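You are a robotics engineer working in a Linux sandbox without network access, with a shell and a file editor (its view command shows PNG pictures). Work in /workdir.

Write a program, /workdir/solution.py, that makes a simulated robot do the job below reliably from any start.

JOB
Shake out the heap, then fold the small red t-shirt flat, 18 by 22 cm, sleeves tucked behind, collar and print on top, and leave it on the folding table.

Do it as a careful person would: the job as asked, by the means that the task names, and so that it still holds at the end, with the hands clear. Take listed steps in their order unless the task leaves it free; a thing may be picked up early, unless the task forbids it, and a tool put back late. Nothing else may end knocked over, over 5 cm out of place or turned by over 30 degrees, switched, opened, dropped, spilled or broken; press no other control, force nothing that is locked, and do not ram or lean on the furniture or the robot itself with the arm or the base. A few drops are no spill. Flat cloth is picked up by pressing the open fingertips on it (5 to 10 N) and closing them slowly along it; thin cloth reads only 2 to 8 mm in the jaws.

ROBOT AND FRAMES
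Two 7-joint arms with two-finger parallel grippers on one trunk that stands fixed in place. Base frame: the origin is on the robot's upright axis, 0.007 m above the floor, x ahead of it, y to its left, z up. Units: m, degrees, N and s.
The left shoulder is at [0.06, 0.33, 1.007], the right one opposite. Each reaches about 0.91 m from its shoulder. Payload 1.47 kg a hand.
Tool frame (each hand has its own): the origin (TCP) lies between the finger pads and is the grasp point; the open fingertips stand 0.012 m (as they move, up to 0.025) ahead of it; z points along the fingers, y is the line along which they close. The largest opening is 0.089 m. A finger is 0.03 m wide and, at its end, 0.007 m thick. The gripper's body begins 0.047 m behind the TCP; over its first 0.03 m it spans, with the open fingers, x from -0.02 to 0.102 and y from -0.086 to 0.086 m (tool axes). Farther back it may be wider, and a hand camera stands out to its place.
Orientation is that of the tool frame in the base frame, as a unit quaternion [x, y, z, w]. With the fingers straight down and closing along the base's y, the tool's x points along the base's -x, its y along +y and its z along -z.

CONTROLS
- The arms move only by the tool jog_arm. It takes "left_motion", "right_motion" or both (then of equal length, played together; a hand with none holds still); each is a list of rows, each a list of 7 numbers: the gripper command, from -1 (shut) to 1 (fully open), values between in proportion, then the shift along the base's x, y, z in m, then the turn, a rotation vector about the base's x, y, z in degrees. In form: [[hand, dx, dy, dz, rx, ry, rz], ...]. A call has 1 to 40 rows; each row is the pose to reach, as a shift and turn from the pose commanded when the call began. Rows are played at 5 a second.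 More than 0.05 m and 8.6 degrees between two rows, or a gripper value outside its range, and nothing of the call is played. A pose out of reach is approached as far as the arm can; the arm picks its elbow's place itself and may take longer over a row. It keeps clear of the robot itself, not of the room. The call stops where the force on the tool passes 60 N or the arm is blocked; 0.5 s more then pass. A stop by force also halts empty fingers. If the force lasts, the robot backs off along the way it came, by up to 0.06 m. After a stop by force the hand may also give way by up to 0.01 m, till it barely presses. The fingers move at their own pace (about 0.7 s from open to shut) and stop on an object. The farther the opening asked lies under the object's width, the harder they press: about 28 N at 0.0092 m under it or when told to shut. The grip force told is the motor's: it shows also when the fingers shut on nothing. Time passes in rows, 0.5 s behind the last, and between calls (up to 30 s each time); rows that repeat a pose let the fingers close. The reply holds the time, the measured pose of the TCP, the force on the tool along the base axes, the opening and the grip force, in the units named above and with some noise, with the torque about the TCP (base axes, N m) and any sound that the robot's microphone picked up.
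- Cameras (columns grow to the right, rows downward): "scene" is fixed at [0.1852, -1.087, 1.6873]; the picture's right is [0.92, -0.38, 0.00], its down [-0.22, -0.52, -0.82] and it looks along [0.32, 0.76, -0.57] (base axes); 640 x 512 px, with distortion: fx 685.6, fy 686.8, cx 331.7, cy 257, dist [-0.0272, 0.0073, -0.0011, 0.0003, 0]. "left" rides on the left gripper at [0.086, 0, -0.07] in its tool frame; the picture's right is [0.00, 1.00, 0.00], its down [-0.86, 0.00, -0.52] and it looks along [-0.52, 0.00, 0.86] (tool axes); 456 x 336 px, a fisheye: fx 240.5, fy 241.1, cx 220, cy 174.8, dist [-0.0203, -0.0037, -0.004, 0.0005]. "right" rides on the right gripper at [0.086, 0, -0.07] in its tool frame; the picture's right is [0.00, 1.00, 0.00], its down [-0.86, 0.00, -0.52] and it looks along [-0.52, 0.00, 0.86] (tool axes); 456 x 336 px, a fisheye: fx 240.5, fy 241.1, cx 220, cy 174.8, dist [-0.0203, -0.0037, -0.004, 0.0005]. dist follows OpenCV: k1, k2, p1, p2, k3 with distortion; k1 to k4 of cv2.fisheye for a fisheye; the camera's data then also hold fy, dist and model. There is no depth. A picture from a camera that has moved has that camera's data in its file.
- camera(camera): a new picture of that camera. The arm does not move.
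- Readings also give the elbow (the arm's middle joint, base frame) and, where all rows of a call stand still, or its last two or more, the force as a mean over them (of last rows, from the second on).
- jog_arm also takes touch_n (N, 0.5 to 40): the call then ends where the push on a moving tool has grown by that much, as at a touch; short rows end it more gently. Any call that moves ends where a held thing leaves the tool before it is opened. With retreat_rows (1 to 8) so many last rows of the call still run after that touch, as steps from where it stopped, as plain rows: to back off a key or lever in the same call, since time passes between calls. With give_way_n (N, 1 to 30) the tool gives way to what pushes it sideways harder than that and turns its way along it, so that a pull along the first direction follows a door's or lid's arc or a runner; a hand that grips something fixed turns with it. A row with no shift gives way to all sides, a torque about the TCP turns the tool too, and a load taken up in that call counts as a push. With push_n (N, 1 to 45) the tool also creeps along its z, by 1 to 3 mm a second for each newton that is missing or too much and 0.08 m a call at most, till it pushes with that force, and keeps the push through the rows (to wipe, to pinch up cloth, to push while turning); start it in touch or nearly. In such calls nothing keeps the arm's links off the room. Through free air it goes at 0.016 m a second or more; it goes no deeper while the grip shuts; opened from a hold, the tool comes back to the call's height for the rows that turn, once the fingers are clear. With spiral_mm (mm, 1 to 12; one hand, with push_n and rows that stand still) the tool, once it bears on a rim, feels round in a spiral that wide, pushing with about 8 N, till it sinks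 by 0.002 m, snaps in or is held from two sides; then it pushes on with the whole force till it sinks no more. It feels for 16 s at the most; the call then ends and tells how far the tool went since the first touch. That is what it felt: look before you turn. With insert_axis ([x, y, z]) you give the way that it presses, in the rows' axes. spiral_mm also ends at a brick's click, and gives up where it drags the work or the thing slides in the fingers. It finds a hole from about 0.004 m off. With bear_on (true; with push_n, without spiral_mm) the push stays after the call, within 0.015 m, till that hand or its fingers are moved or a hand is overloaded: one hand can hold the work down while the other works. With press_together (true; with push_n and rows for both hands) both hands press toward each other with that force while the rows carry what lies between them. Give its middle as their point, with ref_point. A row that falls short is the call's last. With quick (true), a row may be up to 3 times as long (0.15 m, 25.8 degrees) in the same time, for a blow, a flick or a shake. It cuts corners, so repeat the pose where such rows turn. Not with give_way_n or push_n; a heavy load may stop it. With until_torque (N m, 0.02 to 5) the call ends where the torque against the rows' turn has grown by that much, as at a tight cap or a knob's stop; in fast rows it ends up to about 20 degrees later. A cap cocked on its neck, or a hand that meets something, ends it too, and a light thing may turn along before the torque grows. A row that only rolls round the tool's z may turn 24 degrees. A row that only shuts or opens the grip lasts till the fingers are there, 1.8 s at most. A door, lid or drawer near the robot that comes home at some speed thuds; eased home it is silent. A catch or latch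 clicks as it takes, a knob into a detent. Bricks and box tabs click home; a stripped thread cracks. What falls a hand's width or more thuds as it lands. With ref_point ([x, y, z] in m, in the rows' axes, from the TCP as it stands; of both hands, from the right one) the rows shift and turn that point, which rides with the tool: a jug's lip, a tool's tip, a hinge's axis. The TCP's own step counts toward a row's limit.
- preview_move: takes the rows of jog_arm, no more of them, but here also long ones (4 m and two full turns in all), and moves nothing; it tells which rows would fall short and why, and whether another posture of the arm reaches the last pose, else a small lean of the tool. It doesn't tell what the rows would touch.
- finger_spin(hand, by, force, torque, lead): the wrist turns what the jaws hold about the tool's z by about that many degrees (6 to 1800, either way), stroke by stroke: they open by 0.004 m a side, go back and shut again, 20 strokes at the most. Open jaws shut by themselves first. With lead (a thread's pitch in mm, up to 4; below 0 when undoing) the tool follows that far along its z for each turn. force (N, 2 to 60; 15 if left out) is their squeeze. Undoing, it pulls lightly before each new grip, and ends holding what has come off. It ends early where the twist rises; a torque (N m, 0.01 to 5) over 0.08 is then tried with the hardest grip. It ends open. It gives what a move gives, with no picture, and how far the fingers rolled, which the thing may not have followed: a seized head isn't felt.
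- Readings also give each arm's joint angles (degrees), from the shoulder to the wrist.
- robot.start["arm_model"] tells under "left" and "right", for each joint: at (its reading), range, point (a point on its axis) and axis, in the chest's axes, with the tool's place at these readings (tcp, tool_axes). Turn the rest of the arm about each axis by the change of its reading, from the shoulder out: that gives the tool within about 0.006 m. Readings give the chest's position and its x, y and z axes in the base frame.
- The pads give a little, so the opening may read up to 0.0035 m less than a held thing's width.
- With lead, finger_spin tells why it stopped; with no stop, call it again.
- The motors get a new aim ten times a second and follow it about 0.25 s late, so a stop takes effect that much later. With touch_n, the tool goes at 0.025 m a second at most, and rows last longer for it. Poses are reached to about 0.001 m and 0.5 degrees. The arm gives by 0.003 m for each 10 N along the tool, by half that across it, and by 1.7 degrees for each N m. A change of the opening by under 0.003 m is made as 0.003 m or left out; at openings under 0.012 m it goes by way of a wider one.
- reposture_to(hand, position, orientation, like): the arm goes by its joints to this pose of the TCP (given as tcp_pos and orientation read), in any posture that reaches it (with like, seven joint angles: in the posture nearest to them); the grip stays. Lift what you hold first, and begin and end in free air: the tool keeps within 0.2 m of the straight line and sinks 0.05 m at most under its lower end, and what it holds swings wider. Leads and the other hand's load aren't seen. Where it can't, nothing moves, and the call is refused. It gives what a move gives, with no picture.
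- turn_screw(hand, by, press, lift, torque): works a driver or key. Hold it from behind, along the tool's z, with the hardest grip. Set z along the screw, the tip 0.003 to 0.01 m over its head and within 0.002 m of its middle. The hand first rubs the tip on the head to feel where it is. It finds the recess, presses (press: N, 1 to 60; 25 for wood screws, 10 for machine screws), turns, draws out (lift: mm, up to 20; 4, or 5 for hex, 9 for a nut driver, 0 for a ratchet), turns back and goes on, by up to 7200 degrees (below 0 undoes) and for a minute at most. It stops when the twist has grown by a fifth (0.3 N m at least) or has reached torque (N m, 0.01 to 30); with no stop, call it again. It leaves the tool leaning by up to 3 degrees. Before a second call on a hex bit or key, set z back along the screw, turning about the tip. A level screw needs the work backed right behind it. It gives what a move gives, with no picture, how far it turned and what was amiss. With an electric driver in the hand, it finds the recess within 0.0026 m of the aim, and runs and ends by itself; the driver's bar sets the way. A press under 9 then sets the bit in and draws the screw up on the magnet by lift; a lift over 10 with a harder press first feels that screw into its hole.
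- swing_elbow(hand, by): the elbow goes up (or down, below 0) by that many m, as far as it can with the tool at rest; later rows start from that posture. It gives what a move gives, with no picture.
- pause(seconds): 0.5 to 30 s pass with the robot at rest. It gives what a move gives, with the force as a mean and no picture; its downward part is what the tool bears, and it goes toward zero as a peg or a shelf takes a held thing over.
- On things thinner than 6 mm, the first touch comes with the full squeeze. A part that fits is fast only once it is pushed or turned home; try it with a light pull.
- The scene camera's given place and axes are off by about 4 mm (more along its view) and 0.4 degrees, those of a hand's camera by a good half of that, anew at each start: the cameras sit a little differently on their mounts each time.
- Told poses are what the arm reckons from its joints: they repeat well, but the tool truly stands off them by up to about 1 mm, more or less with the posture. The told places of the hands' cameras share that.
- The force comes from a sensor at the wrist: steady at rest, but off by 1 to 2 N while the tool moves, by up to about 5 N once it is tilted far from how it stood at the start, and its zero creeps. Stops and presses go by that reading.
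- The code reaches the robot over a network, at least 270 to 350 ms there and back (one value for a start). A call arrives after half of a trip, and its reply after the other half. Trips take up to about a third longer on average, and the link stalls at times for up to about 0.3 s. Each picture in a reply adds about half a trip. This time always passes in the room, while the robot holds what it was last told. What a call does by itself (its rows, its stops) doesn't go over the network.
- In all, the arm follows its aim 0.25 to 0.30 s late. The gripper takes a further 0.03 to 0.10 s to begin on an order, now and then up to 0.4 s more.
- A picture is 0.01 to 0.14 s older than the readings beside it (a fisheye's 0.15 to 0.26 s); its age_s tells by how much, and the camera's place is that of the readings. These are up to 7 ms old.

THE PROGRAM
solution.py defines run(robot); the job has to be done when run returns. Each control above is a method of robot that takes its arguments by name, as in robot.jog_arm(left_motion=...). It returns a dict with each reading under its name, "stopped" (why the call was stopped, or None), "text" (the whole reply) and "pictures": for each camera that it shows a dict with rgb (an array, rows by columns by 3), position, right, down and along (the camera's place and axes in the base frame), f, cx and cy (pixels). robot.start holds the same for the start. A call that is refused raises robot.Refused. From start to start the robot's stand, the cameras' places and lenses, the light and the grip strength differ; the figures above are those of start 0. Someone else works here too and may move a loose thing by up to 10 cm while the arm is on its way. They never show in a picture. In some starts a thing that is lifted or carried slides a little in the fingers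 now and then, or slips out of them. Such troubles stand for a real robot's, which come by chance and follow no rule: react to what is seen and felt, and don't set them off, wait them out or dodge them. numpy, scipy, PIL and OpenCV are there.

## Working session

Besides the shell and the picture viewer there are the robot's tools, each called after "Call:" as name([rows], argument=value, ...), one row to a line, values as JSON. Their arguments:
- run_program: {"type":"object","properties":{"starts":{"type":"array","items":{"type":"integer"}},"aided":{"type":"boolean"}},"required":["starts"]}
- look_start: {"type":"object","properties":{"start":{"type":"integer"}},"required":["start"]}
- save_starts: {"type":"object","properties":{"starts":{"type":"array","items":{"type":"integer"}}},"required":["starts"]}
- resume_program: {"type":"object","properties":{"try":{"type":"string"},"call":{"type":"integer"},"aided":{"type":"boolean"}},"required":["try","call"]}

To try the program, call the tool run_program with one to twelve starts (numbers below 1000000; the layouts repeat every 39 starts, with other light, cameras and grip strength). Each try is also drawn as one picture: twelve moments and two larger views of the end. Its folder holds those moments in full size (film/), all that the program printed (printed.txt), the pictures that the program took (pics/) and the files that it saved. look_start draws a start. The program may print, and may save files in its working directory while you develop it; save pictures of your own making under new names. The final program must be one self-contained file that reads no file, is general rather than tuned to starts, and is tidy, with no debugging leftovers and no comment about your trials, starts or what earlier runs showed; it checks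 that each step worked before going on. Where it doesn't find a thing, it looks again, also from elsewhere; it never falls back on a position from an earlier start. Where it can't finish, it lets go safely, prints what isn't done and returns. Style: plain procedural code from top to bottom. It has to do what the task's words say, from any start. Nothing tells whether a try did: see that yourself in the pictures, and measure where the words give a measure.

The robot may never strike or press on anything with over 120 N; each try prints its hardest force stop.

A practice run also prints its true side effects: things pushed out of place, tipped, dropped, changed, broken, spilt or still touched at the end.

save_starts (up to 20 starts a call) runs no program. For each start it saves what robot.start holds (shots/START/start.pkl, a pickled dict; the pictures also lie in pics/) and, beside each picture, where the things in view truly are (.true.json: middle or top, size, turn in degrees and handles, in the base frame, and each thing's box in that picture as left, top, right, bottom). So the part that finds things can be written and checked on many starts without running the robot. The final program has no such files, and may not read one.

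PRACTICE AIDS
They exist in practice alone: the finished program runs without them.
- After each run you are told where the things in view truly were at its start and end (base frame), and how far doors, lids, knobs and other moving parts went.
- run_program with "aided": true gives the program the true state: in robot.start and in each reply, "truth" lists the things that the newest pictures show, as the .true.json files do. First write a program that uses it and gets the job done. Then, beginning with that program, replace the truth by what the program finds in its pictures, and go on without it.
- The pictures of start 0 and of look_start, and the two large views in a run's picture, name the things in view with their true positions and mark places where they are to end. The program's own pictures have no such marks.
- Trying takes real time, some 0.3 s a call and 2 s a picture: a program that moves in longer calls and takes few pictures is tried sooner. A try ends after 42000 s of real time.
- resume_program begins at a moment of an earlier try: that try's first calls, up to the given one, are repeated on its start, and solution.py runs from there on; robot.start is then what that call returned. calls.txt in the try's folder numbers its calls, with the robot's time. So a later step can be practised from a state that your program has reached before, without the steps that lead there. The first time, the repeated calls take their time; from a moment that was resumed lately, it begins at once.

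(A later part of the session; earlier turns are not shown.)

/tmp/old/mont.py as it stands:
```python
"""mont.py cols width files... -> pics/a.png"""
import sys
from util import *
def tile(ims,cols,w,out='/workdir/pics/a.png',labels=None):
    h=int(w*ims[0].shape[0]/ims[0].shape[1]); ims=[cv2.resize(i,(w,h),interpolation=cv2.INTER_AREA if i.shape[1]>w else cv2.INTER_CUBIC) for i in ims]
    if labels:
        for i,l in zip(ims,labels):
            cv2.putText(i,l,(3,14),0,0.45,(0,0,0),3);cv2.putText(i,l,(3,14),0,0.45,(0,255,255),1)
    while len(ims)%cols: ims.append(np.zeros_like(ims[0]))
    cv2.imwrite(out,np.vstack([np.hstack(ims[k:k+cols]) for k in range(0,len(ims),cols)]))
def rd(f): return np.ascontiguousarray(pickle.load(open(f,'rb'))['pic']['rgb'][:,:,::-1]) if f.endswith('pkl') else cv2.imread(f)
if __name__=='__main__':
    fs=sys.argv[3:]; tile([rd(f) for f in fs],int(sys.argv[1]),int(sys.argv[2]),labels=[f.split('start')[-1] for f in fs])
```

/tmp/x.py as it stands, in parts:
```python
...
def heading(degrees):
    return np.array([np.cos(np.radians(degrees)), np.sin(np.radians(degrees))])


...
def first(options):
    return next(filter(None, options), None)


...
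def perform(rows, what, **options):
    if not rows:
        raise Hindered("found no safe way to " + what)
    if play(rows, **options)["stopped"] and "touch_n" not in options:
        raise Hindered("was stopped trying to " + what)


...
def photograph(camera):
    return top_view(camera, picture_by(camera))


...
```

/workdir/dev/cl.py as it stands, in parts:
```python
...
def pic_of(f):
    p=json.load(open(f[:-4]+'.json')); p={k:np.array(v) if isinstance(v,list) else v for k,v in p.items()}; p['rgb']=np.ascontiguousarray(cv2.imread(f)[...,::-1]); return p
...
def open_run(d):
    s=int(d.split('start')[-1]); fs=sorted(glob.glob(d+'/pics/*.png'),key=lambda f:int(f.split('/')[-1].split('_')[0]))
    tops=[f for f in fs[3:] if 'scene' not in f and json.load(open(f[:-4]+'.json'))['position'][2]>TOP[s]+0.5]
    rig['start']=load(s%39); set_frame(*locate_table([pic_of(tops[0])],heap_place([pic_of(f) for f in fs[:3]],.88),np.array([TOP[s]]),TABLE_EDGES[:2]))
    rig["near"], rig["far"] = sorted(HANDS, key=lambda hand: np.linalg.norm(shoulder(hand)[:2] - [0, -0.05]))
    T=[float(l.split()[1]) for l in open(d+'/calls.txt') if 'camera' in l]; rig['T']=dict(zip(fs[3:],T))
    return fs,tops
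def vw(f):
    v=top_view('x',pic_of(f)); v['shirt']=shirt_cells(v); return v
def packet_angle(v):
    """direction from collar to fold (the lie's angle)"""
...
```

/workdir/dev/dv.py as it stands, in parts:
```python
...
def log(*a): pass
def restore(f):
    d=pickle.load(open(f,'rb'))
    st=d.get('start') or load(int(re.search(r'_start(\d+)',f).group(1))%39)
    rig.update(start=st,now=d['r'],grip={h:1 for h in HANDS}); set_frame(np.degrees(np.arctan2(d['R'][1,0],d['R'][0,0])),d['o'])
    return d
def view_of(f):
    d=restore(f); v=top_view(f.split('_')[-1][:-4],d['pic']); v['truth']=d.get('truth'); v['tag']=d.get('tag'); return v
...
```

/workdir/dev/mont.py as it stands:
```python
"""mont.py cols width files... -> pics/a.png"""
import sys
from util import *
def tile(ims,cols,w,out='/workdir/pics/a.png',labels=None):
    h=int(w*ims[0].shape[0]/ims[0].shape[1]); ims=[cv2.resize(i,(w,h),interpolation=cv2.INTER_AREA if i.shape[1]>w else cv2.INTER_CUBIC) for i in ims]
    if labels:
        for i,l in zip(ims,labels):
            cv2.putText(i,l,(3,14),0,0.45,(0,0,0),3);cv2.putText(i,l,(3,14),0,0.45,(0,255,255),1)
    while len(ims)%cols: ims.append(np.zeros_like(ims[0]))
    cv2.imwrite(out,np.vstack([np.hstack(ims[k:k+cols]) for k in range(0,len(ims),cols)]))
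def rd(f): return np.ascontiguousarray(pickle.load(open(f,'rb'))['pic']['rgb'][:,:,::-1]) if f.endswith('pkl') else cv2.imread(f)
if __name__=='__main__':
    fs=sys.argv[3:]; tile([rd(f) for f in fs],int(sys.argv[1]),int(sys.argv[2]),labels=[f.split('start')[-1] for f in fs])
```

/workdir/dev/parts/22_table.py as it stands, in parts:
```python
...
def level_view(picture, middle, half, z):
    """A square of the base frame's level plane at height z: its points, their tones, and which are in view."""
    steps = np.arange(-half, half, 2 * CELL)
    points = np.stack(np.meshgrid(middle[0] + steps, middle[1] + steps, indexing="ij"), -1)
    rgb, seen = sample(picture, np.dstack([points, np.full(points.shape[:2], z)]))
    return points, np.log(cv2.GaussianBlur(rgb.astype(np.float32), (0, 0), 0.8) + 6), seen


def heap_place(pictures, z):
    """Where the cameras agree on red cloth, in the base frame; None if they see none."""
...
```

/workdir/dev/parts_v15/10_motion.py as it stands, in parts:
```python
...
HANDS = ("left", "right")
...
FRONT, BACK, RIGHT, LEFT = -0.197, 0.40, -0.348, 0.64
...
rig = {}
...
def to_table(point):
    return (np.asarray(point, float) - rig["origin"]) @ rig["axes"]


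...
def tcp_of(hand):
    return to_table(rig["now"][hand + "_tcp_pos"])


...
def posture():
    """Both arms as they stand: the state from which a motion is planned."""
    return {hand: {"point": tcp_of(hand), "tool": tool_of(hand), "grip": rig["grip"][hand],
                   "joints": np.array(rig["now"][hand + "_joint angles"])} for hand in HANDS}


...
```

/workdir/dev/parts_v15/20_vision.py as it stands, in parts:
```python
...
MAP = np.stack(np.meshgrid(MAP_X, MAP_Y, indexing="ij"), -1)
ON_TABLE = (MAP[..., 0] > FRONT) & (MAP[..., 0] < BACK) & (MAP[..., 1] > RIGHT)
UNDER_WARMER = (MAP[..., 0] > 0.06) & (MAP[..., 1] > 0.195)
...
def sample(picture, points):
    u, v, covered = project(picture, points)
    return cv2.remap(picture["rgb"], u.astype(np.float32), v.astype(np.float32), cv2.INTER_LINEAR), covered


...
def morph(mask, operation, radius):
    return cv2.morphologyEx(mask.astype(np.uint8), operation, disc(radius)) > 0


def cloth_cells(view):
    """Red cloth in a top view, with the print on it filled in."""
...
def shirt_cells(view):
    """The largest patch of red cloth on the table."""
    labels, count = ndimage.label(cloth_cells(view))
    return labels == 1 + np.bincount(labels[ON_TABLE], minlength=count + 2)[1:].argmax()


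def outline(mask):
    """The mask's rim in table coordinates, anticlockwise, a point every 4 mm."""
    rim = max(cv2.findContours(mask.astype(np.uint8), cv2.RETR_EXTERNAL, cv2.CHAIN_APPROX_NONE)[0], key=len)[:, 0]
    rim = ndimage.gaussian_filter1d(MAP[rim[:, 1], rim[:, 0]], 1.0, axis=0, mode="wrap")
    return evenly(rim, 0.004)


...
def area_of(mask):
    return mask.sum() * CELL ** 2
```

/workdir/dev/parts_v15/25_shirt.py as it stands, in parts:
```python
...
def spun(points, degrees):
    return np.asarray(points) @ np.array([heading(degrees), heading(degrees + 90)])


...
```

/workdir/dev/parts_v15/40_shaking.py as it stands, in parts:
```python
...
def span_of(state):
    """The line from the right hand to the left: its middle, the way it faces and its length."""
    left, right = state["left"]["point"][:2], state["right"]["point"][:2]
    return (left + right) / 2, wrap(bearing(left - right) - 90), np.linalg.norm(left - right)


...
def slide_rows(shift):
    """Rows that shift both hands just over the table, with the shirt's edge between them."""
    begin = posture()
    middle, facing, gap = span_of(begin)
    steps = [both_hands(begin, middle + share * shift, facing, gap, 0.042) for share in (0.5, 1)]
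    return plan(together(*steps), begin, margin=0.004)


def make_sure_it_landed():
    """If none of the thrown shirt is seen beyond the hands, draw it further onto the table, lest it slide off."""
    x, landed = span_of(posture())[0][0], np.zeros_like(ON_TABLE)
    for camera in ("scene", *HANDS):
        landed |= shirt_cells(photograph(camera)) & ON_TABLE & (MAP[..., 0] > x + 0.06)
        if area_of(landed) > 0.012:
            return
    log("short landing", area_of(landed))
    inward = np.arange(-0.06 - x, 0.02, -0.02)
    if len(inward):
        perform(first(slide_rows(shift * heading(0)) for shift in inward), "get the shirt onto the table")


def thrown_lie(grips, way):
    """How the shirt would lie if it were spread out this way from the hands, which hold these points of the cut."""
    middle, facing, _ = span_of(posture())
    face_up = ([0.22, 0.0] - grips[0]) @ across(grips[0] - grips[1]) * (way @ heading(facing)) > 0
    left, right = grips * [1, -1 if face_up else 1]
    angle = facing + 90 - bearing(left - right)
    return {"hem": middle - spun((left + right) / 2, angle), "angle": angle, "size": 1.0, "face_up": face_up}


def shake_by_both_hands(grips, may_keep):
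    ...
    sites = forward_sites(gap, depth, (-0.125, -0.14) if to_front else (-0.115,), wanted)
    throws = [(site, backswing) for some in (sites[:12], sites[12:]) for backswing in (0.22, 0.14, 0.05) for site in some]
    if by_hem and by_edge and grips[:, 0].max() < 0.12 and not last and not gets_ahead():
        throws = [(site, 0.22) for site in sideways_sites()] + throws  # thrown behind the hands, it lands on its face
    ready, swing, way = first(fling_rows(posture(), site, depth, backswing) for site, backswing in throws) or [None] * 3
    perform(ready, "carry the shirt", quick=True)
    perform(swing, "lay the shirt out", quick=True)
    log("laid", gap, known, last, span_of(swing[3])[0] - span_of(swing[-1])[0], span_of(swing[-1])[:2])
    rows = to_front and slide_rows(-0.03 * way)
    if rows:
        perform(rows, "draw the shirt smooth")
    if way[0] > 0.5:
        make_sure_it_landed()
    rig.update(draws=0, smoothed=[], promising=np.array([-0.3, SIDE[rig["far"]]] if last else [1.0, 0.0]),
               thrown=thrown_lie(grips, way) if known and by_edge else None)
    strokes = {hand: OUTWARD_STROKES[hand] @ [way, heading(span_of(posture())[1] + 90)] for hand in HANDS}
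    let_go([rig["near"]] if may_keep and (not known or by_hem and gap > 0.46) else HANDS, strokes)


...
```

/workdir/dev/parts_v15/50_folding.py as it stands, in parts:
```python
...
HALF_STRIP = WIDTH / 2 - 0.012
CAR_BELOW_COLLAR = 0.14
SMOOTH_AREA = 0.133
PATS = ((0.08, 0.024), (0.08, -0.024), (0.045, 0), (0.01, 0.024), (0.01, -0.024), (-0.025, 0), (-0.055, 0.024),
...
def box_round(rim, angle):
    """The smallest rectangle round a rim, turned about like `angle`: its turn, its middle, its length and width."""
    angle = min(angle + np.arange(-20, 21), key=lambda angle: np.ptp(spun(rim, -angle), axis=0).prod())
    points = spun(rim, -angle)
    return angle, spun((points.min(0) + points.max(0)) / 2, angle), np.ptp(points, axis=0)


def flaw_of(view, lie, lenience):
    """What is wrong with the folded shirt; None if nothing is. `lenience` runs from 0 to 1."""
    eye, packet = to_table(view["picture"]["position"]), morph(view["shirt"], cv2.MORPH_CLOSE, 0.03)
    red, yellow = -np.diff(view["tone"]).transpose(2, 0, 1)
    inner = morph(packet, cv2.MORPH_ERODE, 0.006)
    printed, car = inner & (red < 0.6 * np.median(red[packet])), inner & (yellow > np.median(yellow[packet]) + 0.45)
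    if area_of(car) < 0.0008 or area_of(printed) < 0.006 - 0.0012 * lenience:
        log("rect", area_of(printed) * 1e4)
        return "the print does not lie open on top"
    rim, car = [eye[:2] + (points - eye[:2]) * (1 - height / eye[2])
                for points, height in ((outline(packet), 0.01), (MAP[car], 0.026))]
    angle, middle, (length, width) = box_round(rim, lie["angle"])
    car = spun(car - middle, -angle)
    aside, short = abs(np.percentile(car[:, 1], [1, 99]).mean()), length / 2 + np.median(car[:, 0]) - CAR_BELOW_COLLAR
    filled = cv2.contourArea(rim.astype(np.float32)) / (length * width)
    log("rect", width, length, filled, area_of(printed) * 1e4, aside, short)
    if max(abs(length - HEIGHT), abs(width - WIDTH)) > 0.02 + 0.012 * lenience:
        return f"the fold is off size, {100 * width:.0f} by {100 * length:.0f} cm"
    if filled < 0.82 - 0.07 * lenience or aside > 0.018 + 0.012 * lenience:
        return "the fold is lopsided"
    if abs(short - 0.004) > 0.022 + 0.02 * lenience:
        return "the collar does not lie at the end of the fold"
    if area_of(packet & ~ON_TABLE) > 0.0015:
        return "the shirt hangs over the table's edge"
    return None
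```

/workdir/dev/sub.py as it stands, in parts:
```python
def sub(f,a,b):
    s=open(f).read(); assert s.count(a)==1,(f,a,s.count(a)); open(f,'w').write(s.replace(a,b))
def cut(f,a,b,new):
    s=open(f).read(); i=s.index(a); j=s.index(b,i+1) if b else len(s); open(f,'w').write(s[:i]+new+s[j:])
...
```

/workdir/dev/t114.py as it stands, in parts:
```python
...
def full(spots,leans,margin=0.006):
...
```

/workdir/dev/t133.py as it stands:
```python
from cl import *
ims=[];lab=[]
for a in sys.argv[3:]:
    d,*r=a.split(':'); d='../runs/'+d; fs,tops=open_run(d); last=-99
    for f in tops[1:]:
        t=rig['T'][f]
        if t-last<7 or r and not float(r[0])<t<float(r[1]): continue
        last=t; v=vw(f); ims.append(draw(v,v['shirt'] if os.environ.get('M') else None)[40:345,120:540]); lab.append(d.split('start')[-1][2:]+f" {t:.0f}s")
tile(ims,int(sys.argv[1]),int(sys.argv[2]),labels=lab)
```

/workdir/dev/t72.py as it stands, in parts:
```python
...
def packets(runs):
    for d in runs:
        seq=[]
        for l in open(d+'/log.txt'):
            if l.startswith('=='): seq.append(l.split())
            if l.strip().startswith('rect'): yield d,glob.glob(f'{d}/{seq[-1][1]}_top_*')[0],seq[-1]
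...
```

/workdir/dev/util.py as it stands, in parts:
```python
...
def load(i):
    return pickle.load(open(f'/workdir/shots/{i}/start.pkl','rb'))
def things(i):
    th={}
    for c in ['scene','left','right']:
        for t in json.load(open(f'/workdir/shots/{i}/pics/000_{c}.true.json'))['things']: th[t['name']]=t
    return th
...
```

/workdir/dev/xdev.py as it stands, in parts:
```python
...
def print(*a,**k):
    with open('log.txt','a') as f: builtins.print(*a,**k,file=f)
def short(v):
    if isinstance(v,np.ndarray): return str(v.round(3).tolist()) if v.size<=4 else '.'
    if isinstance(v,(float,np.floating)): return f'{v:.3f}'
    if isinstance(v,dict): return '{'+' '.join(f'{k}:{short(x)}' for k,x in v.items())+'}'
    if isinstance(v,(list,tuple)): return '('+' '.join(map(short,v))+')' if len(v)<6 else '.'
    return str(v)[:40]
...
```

View /workdir/pics/a.png

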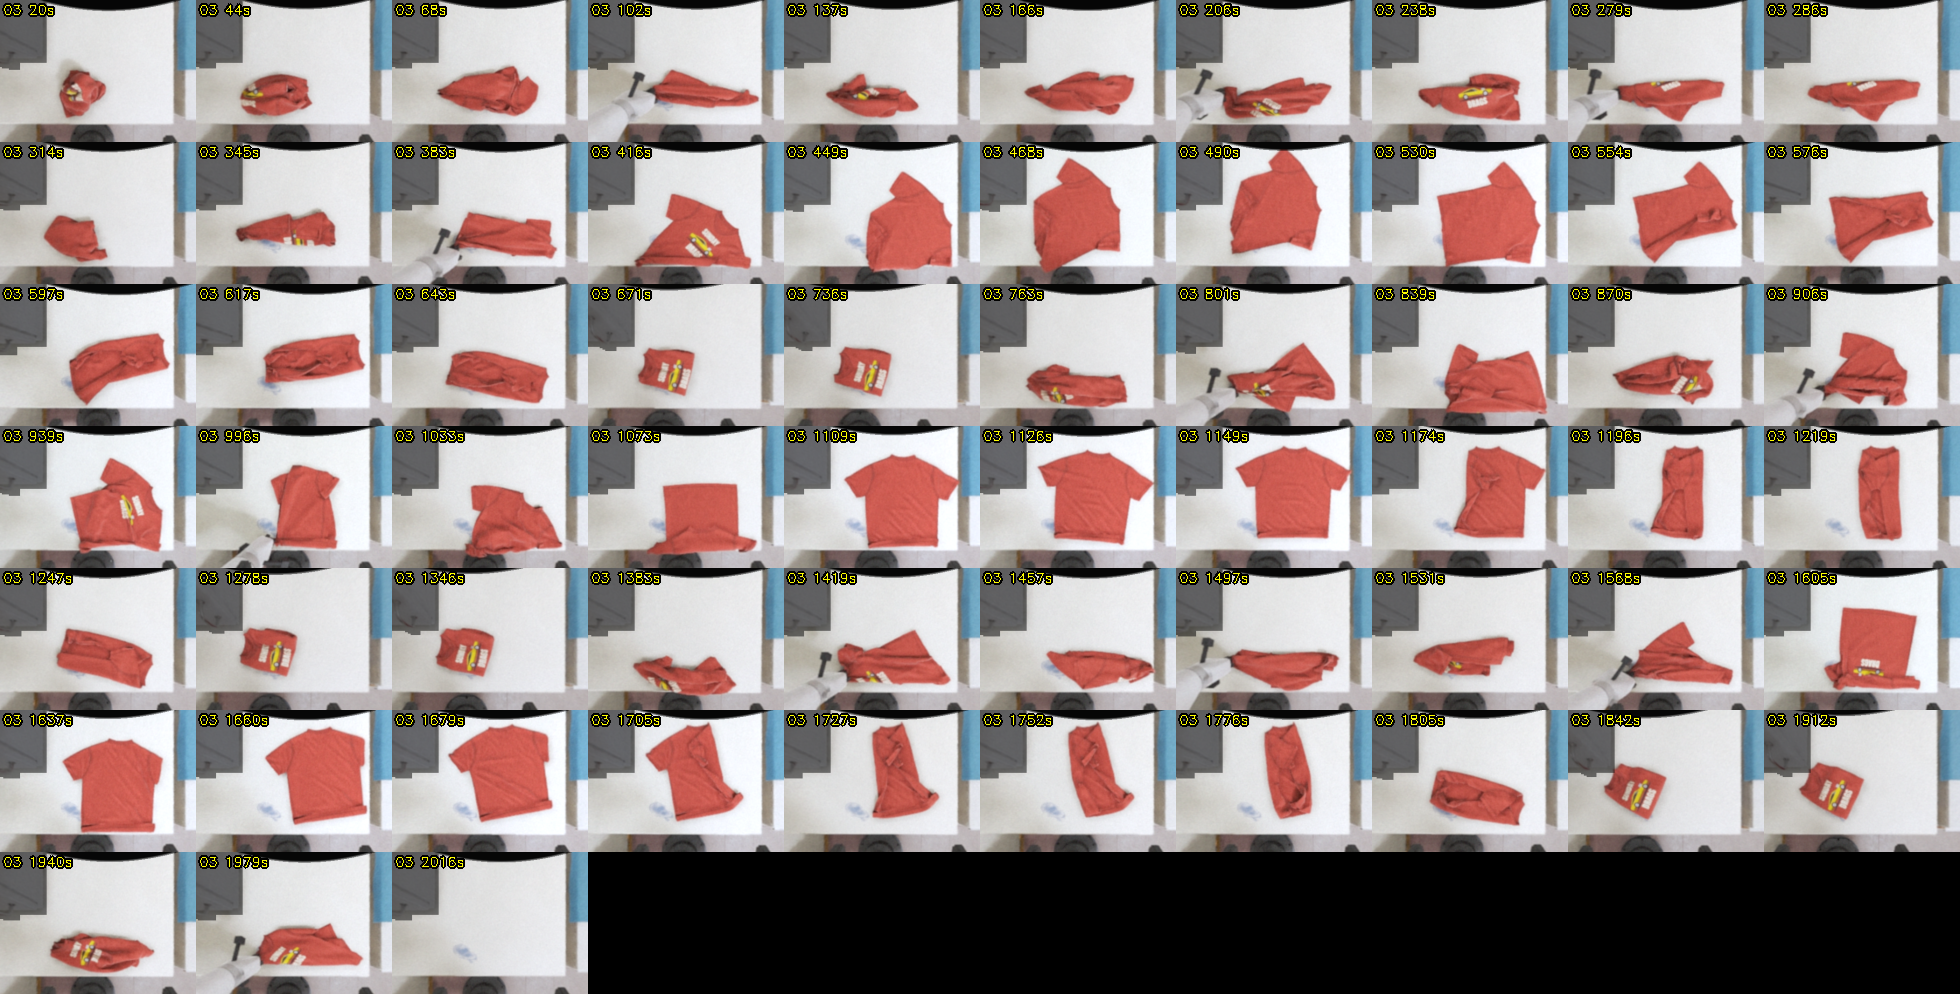

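```bash
cd /workdir/dev; cat > t134.py <<'EOF'
from dv import *
R=[]
for d in sorted(glob.glob('../runs/03[013]_start*')):
    fs=sorted(glob.glob(d+'/s[0-9]*.pkl'))
    for i,f in enumerate(fs):
        if '_scene_' not in f: continue
        D=restore(f)
        if max(tcp_of(h)[2] for h in HANDS)>0.06: continue
        v=view_of(f); m,fa,gap=span_of(posture()); sh=shirt_cells(v)
        zone=(abs(MAP[...,0]-m[0]-0.18)<0.06)&(abs(MAP[...,1]-m[1])<0.14)&~UNDER_WARMER
        a=area_of(sh&ON_TABLE&(MAP[...,0]>m[0]+0.06)); seen=(zone&v['seen']).sum()/zone.sum(); bare=(zone&v['seen']&~cloth_cells(v)).sum()/zone.sum()
        nx=[g for g in fs[i:] if '_top_' in g]
        if not nx: continue
        w=view_of(nx[0]); s2=shirt_cells(w)
        R.append((d[8:],f[-20:-16],m[0],gap,a,seen,bare,area_of(s2&(MAP[...,0]>m[0]+0.06)),area_of(s2),(zone&~s2).sum()/zone.sum(),area_of(s2&(MAP[...,0]<FRONT+0.01)),nx[0]))
pickle.dump(R,open('/tmp/t134.pk','wb'))
print(len(R))
for r in sorted([r for r in R if r[2]<-0.135],key=lambda r:-r[6]): print(r[0],r[1],*[f'{x:.3f}' for x in r[2:-1]]) if r[6]>0.08 or r[9]>0.2 else 0
print(sum(r[2]<-0.135 for r in R),np.percentile([r[5] for r in R],[5,25,50]))
EOF
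time python3 t134.py
```

```text
329
033_start254 s070 -0.169 0.378 0.011 0.938 0.853 0.019 0.050 0.934 0.003
030_start151 s037 -0.154 0.384 0.027 1.000 0.613 0.028 0.068 0.649 0.006
033_start48 s100 -0.168 0.418 0.041 1.000 0.558 0.048 0.094 0.500 0.012
030_start163 s023 -0.171 0.347 0.019 0.994 0.545 0.028 0.055 0.565 0.004
031_start215 s028 -0.171 0.318 0.024 0.862 0.308 0.041 0.066 0.339 0.002
030_start132 s007 -0.155 0.483 0.014 0.457 0.237 0.040 0.094 0.444 0.016
033_start244 s045 -0.170 0.379 0.064 1.000 0.230 0.064 0.109 0.230 0.012
031_start197 s020 -0.172 0.339 0.059 1.000 0.174 0.056 0.083 0.152 0.004
031_start241 s056 -0.156 0.291 0.042 0.811 0.160 0.063 0.087 0.119 0.000
033_start263 s010 -0.171 0.331 0.044 0.866 0.154 0.042 0.076 0.295 0.011
031_start215 s048 -0.155 0.353 0.042 0.855 0.139 0.065 0.093 0.130 0.002
030_start163 s016 -0.156 0.334 0.047 0.929 0.138 0.060 0.095 0.125 0.004
031_start200 s016 -0.170 0.266 0.036 0.706 0.130 0.103 0.127 0.069 0.000
031_start241 s063 -0.169 0.336 0.040 0.686 0.118 0.072 0.096 0.042 0.001
033_start239 s077 -0.171 0.201 0.082 1.000 0.106 0.085 0.103 0.111 0.002
031_start241 s035 -0.155 0.320 0.075 0.713 0.087 0.101 0.133 0.000 0.004
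031_start185 s046 -0.171 0.327 0.008 0.096 0.083 0.064 0.097 0.113 0.005
033_start245 s096 -0.155 0.315 0.000 0.035 0.013 0.049 0.087 0.222 0.008
140 [0.03221429 0.77142857 0.95940476]
real	0m36.692s
user	0m34.256s
sys	0m2.980s
```

```bash
cd /workdir/dev; cat > t135.py <<'EOF'
from cl import *
fs,tops=open_run('../runs/034_start1003')
v=vw('../runs/034_start1003/pics/864_scene.png')
for x in (-0.125,-0.14,-0.16):
    zone=(abs(MAP[...,0]-x-0.18)<0.06)&(abs(MAP[...,1]+0.06)<0.14); print(x,(zone&v['seen']&~v['shirt']).sum()/zone.sum(),area_of(v['shirt']),area_of(v['shirt']&(MAP[...,0]>x+.06)))
EOF
python3 t135.py; python3 t133.py 8 245 034_start1000:880:1130 034_start1004:330:545 034_start1004:1150:1350 034_start1004:1700:1910 034_start1004:2230:2450
```

```text
-0.125 0.7380952380952381 0.078336 0.01874
-0.14 0.661547619047619 0.078336 0.024772
-0.16 0.5388095238095238 0.078336 0.032896
```

View /workdir/pics/a.png

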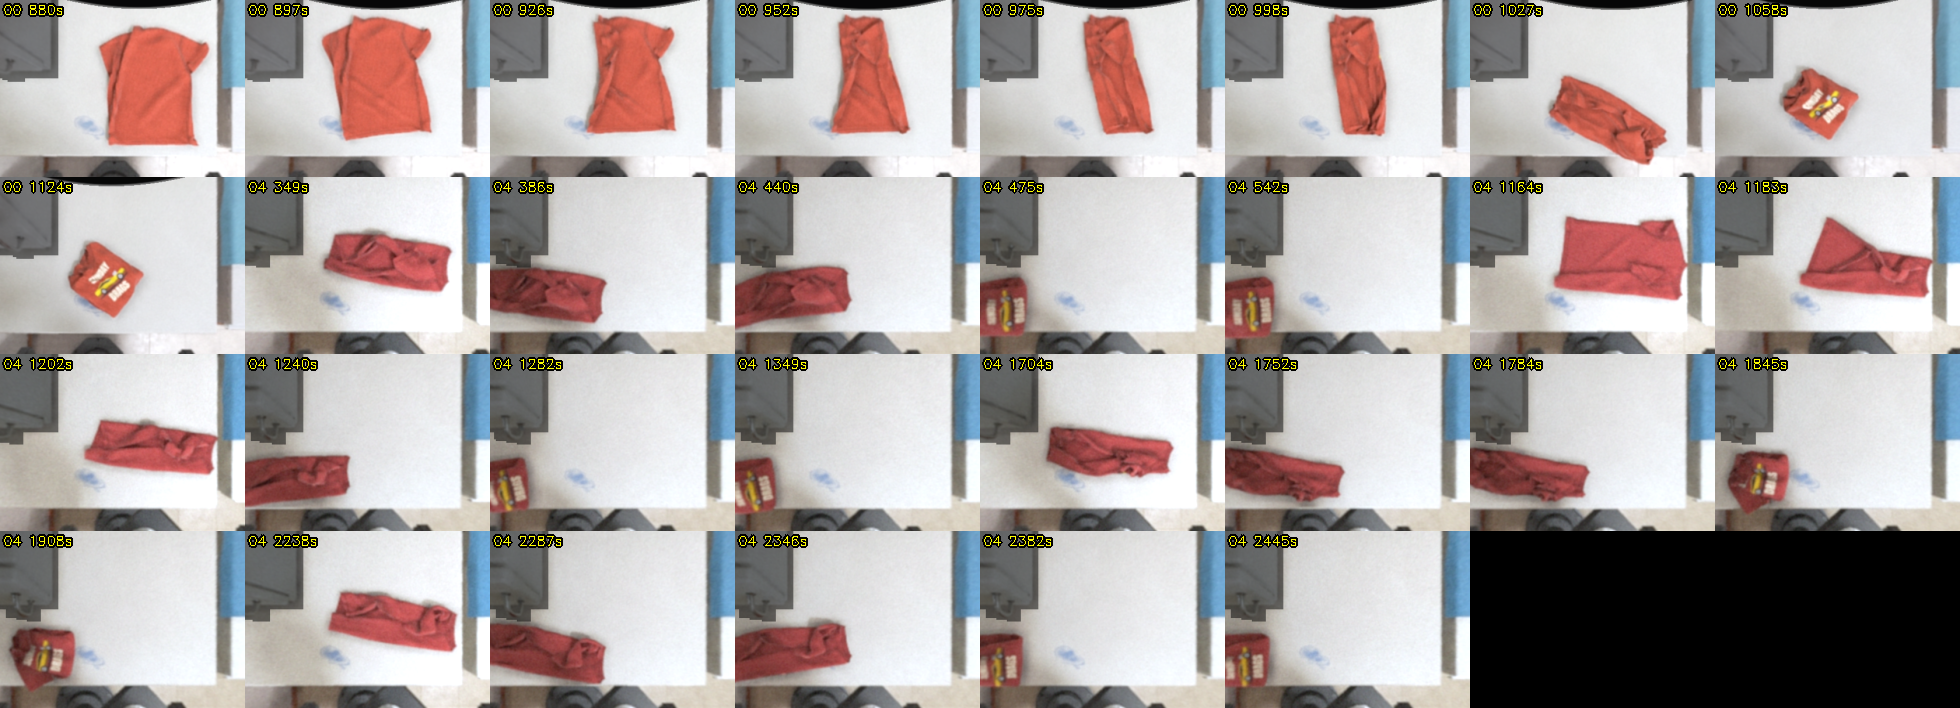

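```bash
cd /workdir/dev; cat > t136.py <<'EOF'
"""collect all final packets (views) of 030,031,033,034"""
import dv
from dv import *
P=[]
for d in sorted(glob.glob('../runs/03[013]_start*')):
    L=open(d+'/log.txt').read().split('\n')
    for i,l in enumerate(L):
        if not l.strip().startswith('rect'): continue
        top=[x for x in L[:i] if x.startswith('==')][-1].split(); n=int(top[1][1:]); f=glob.glob(f'{d}/s{n:03d}_*')[0]
        v=view_of(f); v['shirt']=shirt_cells(v); P.append((d[9:11]+'.'+d.split('start')[-1]+f's{n}',v,pickle.load(open(f,'rb'))['memo']['lie'],rig['axes'].copy(),rig['origin'].copy()))
from cl import *
for d in sorted(glob.glob('../runs/034_start*')):
    fs,tops=open_run(d); V=[(f,vw(f)) for f in tops]
    pk=[i for i,(f,v) in enumerate(V) if i>3 and 0.025<area_of(v['shirt'])<0.052 and packet_angle(v) is not None]
    for i in pk:
        if i-1 in pk and rig['T'][V[i][0]]-rig['T'][V[i-1][0]]>40:
            P.append((d.split('start')[-1]+f" {rig['T'][V[i][0]]:.0f}",V[i][1],{'angle':packet_angle(V[i][1])},rig['axes'].copy(),rig['origin'].copy()))
pickle.dump(P,open('/tmp/packets.pk','wb')); print(len(P))
EOF
python3 t136.py; cat > t137.py <<'EOF'
from dv import *
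P=pickle.load(open('/tmp/packets.pk','rb')); out=[]
for name,view,lie,rig['axes'],rig['origin'] in P:
    eye, packet = to_table(view["picture"]["position"]), morph(view["shirt"], cv2.MORPH_CLOSE, 0.03)
    red, yellow = -np.diff(view["tone"]).transpose(2, 0, 1)
    inner = morph(packet, cv2.MORPH_ERODE, 0.006)
    printed, car = inner & (red < 0.6 * np.median(red[packet])), inner & (yellow > np.median(yellow[packet]) + 0.45)
    if area_of(car)<0.0008: continue
    rim, car = [eye[:2] + (points - eye[:2]) * (1 - height / eye[2]) for points, height in ((outline(packet), 0.01), (MAP[car], 0.026))]
    angle, middle, (length, width) = box_round(rim, lie["angle"])
    filled = cv2.contourArea(rim.astype(np.float32)) / (length * width)
    if max(abs(length-.22),abs(width-.18))>0.028 or filled<.79: continue
    car = spun(car - middle, -angle); c=np.array([np.median(car[:,0]),np.percentile(car[:, 1], [1, 99]).mean()])
    up,aside=(c-spun(rim-middle,-angle)).T
    ends=[up[abs(aside-y)<0.02].max(initial=0) for y in (0.045,-0.045)]
    g=np.linspace(.14,-.14,280); Q=middle+spun(np.stack(np.meshgrid(-g,-g,indexing='ij'),-1),angle)
    im=sample(view['picture'],np.dstack([Q,np.full(Q.shape[:2],0.015)])@rig['axes'].T+rig['origin'])[0][...,::-1]; im=np.ascontiguousarray((255*(im/255)**0.7).astype('u1'))
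    cv2.putText(im,f"{min(ends)*1000:.0f} a{abs(c[1])*1000:.0f} f{filled*100:.0f} {width*1000:.0f}x{length*1000:.0f} s{(length/2+c[0]-.14)*1000:.0f}",(2,274),0,0.55,(255,0,0),2)
    out.append((min(ends),name,im))
out.sort(key=lambda o:o[0]); print(len(out)); tile([o[2] for o in out],9,218,labels=[o[1] for o in out])
EOF
python3 t137.py
```

```text
54
46
```

View /workdir/pics/a.png

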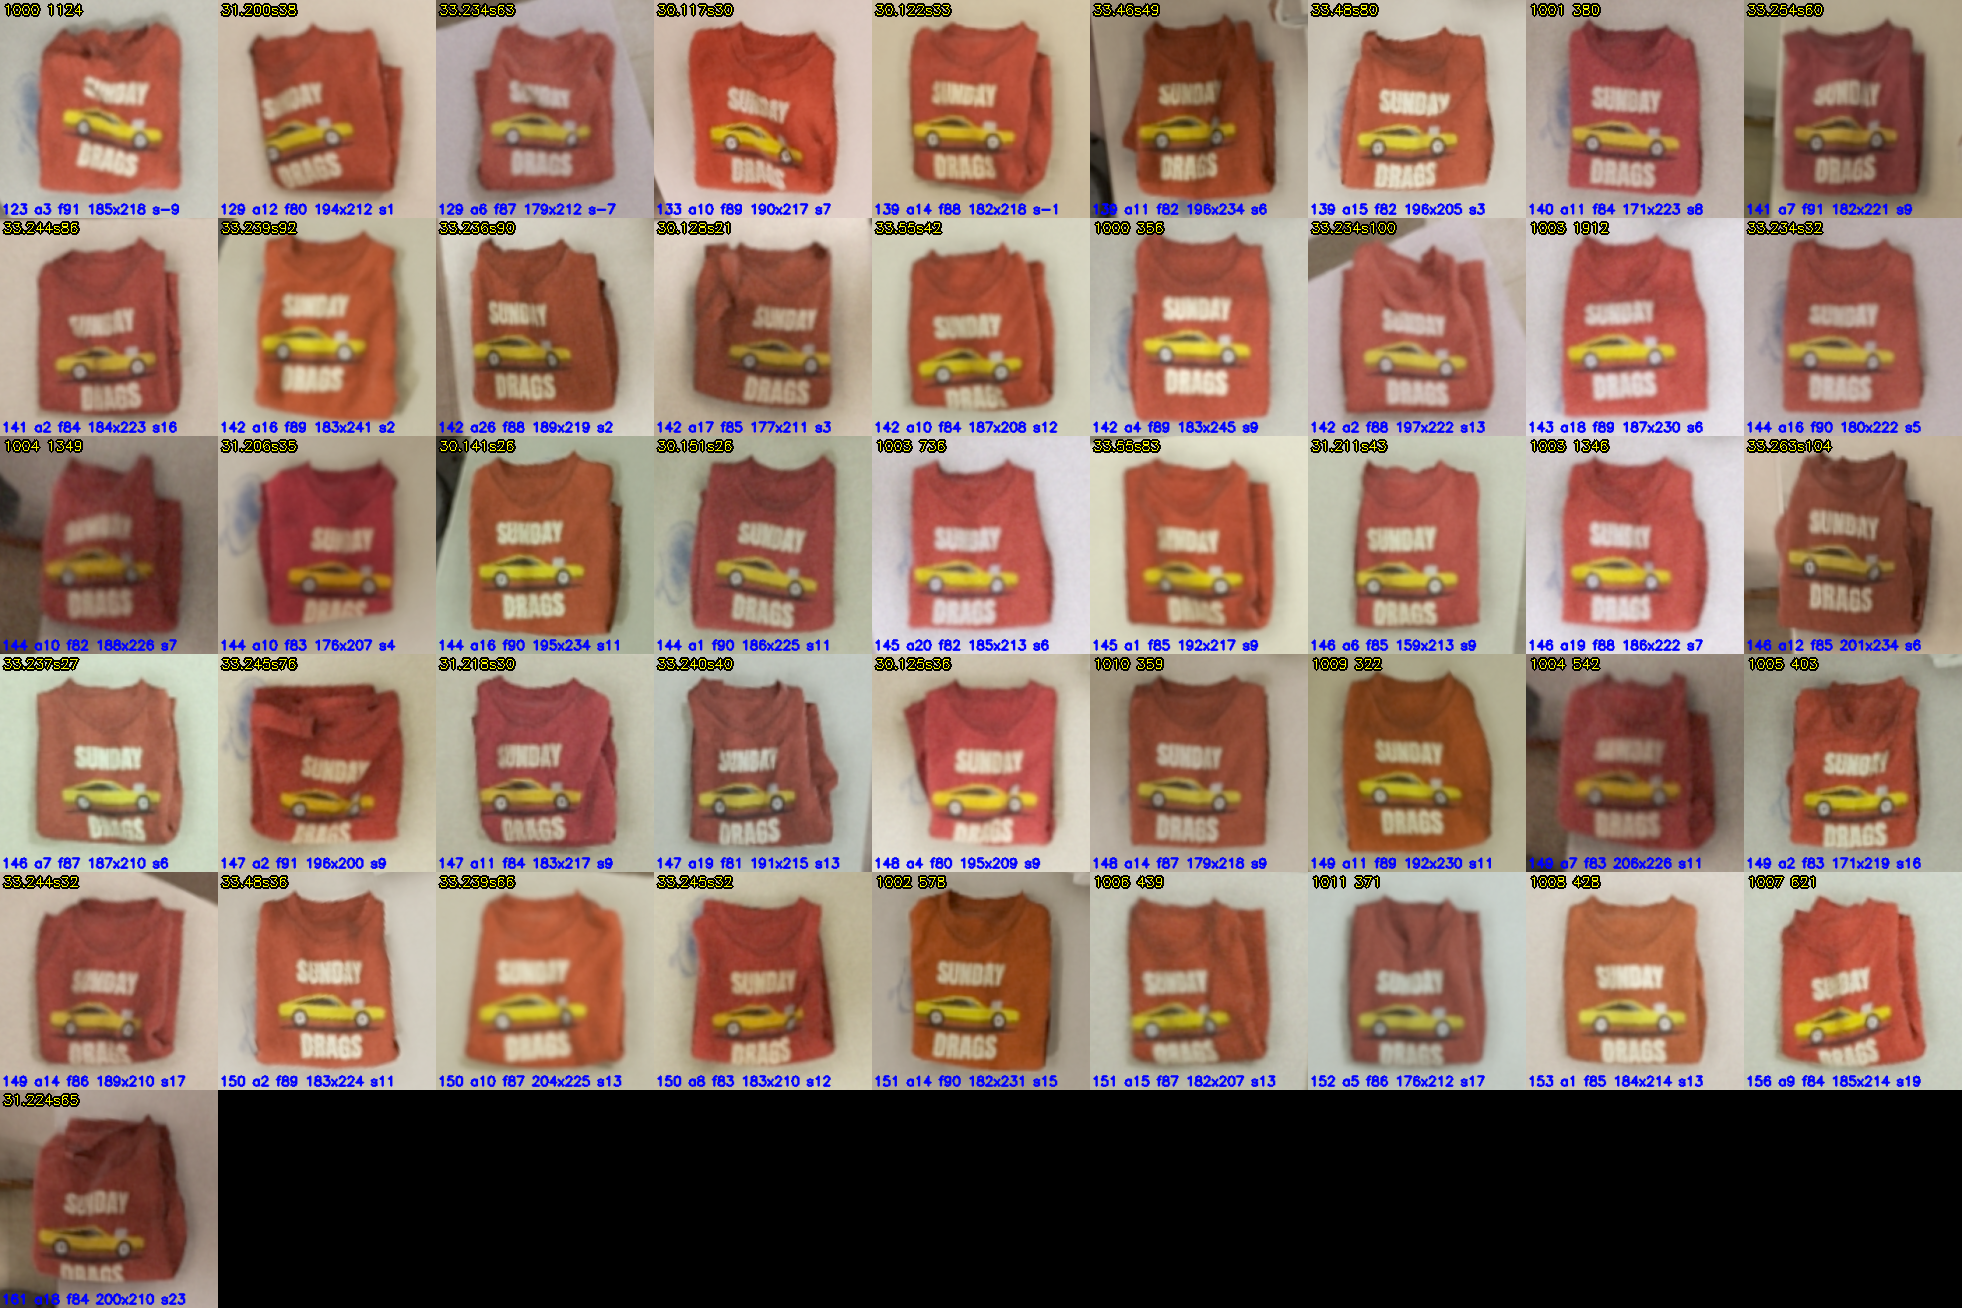

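```bash
cd /workdir/dev; cat > ends.py <<'EOF'
import cv2,glob,sys,numpy as np
from mont import tile
ims=[];lab=[]
for d in sys.argv[1:]:
    f=sorted(glob.glob(d+'/film/*.png'))[-1]; im=cv2.imread(f); ims.append(im); lab.append(d.split('start')[-1])
print(im.shape); tile(ims,4,490,labels=lab)
EOF
python3 ends.py ../runs/034_start*
```

```text
(400, 640, 3)
```

View /workdir/pics/a.png

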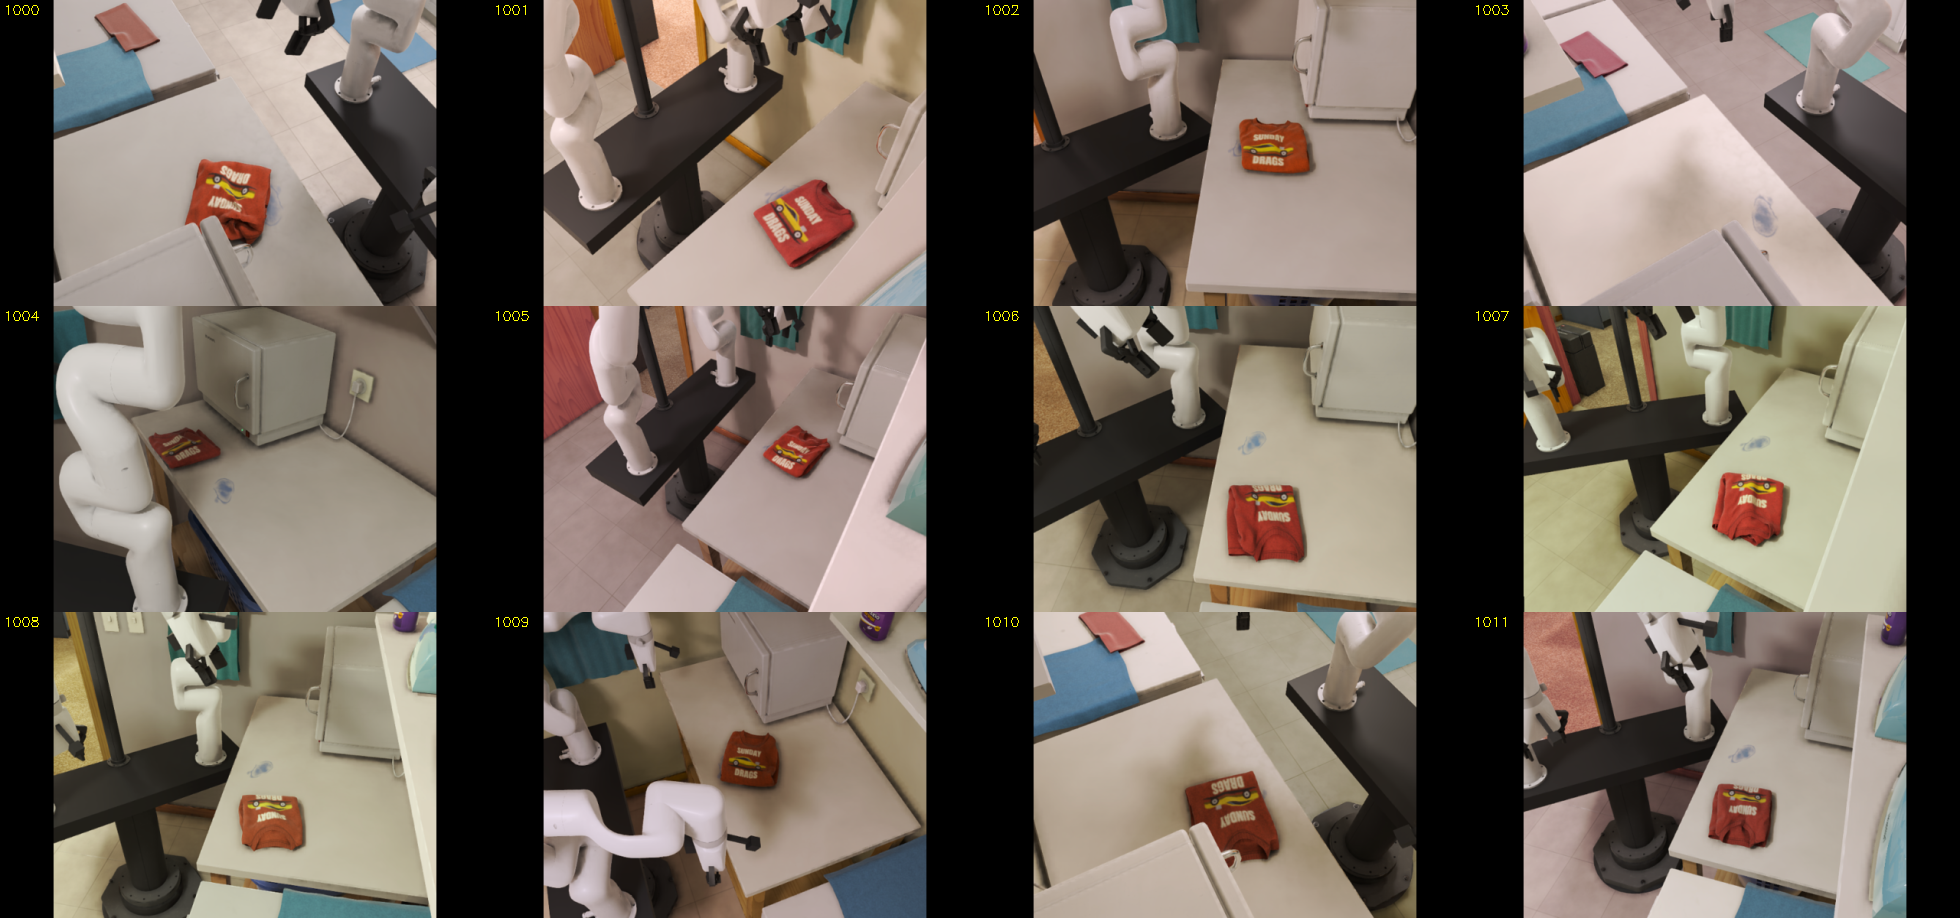

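```bash
cd /workdir/dev; cat > ed.py <<'EOF'
from sub import *
cut(S,'def make_sure_it_landed():','def thrown_lie','''def foremost_place():
    """How near the table's front the held edge may be left. The less has landed beyond it, the sooner all slides off."""
    ahead, aside = (MAP - span_of(posture())[0]).transpose(2, 0, 1)
    due, landed = (abs(ahead - 0.17) < 0.06) & (abs(aside) < 0.14) & ~UNDER_WARMER, np.zeros_like(ON_TABLE)
    for camera in ("scene", *HANDS):
        view = photograph(camera)
        landed |= shirt_cells(view) & ON_TABLE & (ahead > 0.06)
        if area_of(landed) > 0.012:
            return -0.115 if area_of(due & view["seen"] & ~cloth_cells(view)) > 0.008 else FRONT
    return -0.06


def settle_edge(way, to_front):
    """After a throw: draw the held edge smooth, or else move it further onto the table if the shirt has landed short."""
    inward = (foremost_place() if way[0] > 0.5 else FRONT) - span_of(posture())[0][0]
    if inward > 0.005:
        log("short landing", inward)
        shifts = np.arange(inward, 0, -0.02)
        perform(first(slide_rows(shift * heading(0)) for shift in shifts), "get the shirt onto the table")
    elif to_front:
        rows = slide_rows(-0.03 * way)
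        if rows:
            perform(rows, "draw the shirt smooth")


''')
sub(S,'''    rows = to_front and slide_rows(-0.03 * way)
    if rows:
        perform(rows, "draw the shirt smooth")
    if way[0] > 0.5:
        make_sure_it_landed()
''','''    settle_edge(way, to_front)
''')
cut(F,'    car = spun(car - middle, -angle)\n','    filled = cv2','''    along, aside = spun(car - middle, -angle).T
    car = np.array([np.median(along), np.percentile(aside, [1, 99]).mean()])
    above, beside = (car - spun(rim - middle, -angle)).T
    collar = min(above[abs(beside - y) < 0.02].max(initial=0) for y in (0.045, -0.045))
''')
sub(F,'area_of(printed) * 1e4, aside, short)','area_of(printed) * 1e4, abs(car[1]), collar)')
sub(F,'if filled < 0.82 - 0.07 * lenience or aside > 0.018 + 0.012 * lenience:','if filled < 0.81 - 0.06 * lenience or abs(car[1]) > 0.024 + 0.008 * lenience:')
sub(F,'if abs(short - 0.004) > 0.022 + 0.02 * lenience:','if abs(collar - CAR_BELOW_COLLAR) > 0.016 + 0.02 * lenience:')
sub(F,'CAR_BELOW_COLLAR = 0.14\n','CAR_BELOW_COLLAR = 0.145\n')
EOF
cat sub.py; python3 ed.py; grep -n "def thrown_lie" -B4 parts/40_shaking.py; sed -n '/^def flaw_of/,$p' parts/50_folding.py; python3 strip.py /tmp/x.py
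```

```text
def sub(f,a,b):
    s=open(f).read(); assert s.count(a)==1,(f,a,s.count(a)); open(f,'w').write(s.replace(a,b))
def cut(f,a,b,new):
    s=open(f).read(); i=s.index(a); j=s.index(b,i+1) if b else len(s); open(f,'w').write(s[:i]+new+s[j:])
M,V,R,H,S,F=['parts/'+n+'.py' for n in('10_motion','20_vision','25_shirt','30_handling','40_shaking','50_folding')]
175-        if rows:
176-            perform(rows, "draw the shirt smooth")
177-
178-
179:def thrown_lie(grips, way):
def flaw_of(view, lie, lenience):
    """What is wrong with the folded shirt; None if nothing is. `lenience` runs from 0 to 1."""
    eye, packet = to_table(view["picture"]["position"]), morph(view["shirt"], cv2.MORPH_CLOSE, 0.03)
    red, yellow = -np.diff(view["tone"]).transpose(2, 0, 1)
    inner = morph(packet, cv2.MORPH_ERODE, 0.006)
    printed, car = inner & (red < 0.6 * np.median(red[packet])), inner & (yellow > np.median(yellow[packet]) + 0.45)
    if area_of(car) < 0.0008 or area_of(printed) < 0.006 - 0.0012 * lenience:
        log("rect", area_of(printed) * 1e4)
        return "the print does not lie open on top"
    rim, car = [eye[:2] + (points - eye[:2]) * (1 - height / eye[2])
                for points, height in ((outline(packet), 0.01), (MAP[car], 0.026))]
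    angle, middle, (length, width) = box_round(rim, lie["angle"])
    along, aside = spun(car - middle, -angle).T
    car = np.array([np.median(along), np.percentile(aside, [1, 99]).mean()])
    above, beside = (car - spun(rim - middle, -angle)).T
    collar = min(above[abs(beside - y) < 0.02].max(initial=0) for y in (0.045, -0.045))
    filled = cv2.contourArea(rim.astype(np.float32)) / (length * width)
    log("rect", width, length, filled, area_of(printed) * 1e4, abs(car[1]), collar)
    if max(abs(length - HEIGHT), abs(width - WIDTH)) > 0.02 + 0.012 * lenience:
        return f"the fold is off size, {100 * width:.0f} by {100 * length:.0f} cm"
    if filled < 0.81 - 0.06 * lenience or abs(car[1]) > 0.024 + 0.008 * lenience:
        return "the fold is lopsided"
    if abs(collar - CAR_BELOW_COLLAR) > 0.016 + 0.02 * lenience:
        return "the collar does not lie at the end of the fold"
    if area_of(packet & ~ON_TABLE) > 0.0015:
        return "the shirt hangs over the table's edge"
    return None
unused []
1885 lines; long: []
```

```bash
cd /workdir/dev; cat > t138.py <<'EOF'
from cl import *
R=pickle.load(open('/tmp/t134.pk','rb'))
print('throws whose next top view shows less cloth than the scene picture did:',[(r[0],r[1],round(r[4],3),round(r[7],3)) for r in R if r[4]-r[7]>0.012])
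sets=[]
for d in sorted(glob.glob('../shots/*')):
    s=int(d.split('/')[-1]); th=things(s)
    if 'small red t-shirt' in th: t=th['small red t-shirt']; sets.append((s,list(load(s)['pictures'].values()),np.array(t.get('middle',t.get('position')))[:2]))
for d in sorted(glob.glob('../runs/034_start*')):
    P=[pic_of(f) for f in sorted(glob.glob(d+'/pics/000*.png'))]; sets.append((int(d[-4:]),P,heap_place(P,.88)))
VAR=[(0.58,1,0.1),(0.58,1,0),(0.58,0.8,0),(0.58,0.6,0),(0.52,0.8,0),(0.58,0,0)]; out=[]
for s,P,c in sets:
    votes=[0]*len(VAR)
    for picture in P:
        points, tone, seen = level_view(picture, (0.6, 0.0), 0.5, .88)
        pixels = np.log(picture["rgb"].reshape(-1, 3) + 6.0)
        tone -= np.median(pixels[pixels[:, 1] >= np.percentile(pixels[:, 1], 70)], axis=0)
        red, yellow = tone[..., 0] - tone[..., 1], tone[..., 1] - tone[..., 2]
        for k,(a,b,e) in enumerate(VAR): votes[k]=votes[k]+cv2.GaussianBlur((seen & (red > a) & (red > b*yellow + e)).astype(np.float32), (0, 0), 15)
    dist=np.linalg.norm(points-c,axis=-1); out.append([(v[dist<.1].max(),v[dist>.25].max()) for v in votes])
out=np.array(out); print(len(out))
for k,v in enumerate(VAR): print(v,'heap',np.sort(out[:,k,0])[:4].round(2),'else',np.sort(out[:,k,1])[-4:].round(2),'margin',np.sort(out[:,k,0]-out[:,k,1])[:4].round(2),[sets[i][0] for i in np.argsort(out[:,k,0]-out[:,k,1])[:4]])
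EOF
time python3 t138.py
```

```text
throws whose next top view shows less cloth than the scene picture did: []Traceback (most recent call last):
  File "/workdir/dev/t138.py", line 7, in <module>
    if 'small red t-shirt' in th: t=th['small red t-shirt']; sets.append((s,list(load(s)['pictures'].values()),np.array(t.get('middle',t.get('position')))[:2]))
                                                                                                               ~~~~~~~~~~~~~~~~~~~~~~~~~~~~~~~~~~~~~~~~~~~^^^^
IndexError: too many indices for array: array is 0-dimensional, but 1 were indexed

real	0m0.415s
user	0m0.559s
sys	0m0.044s
```

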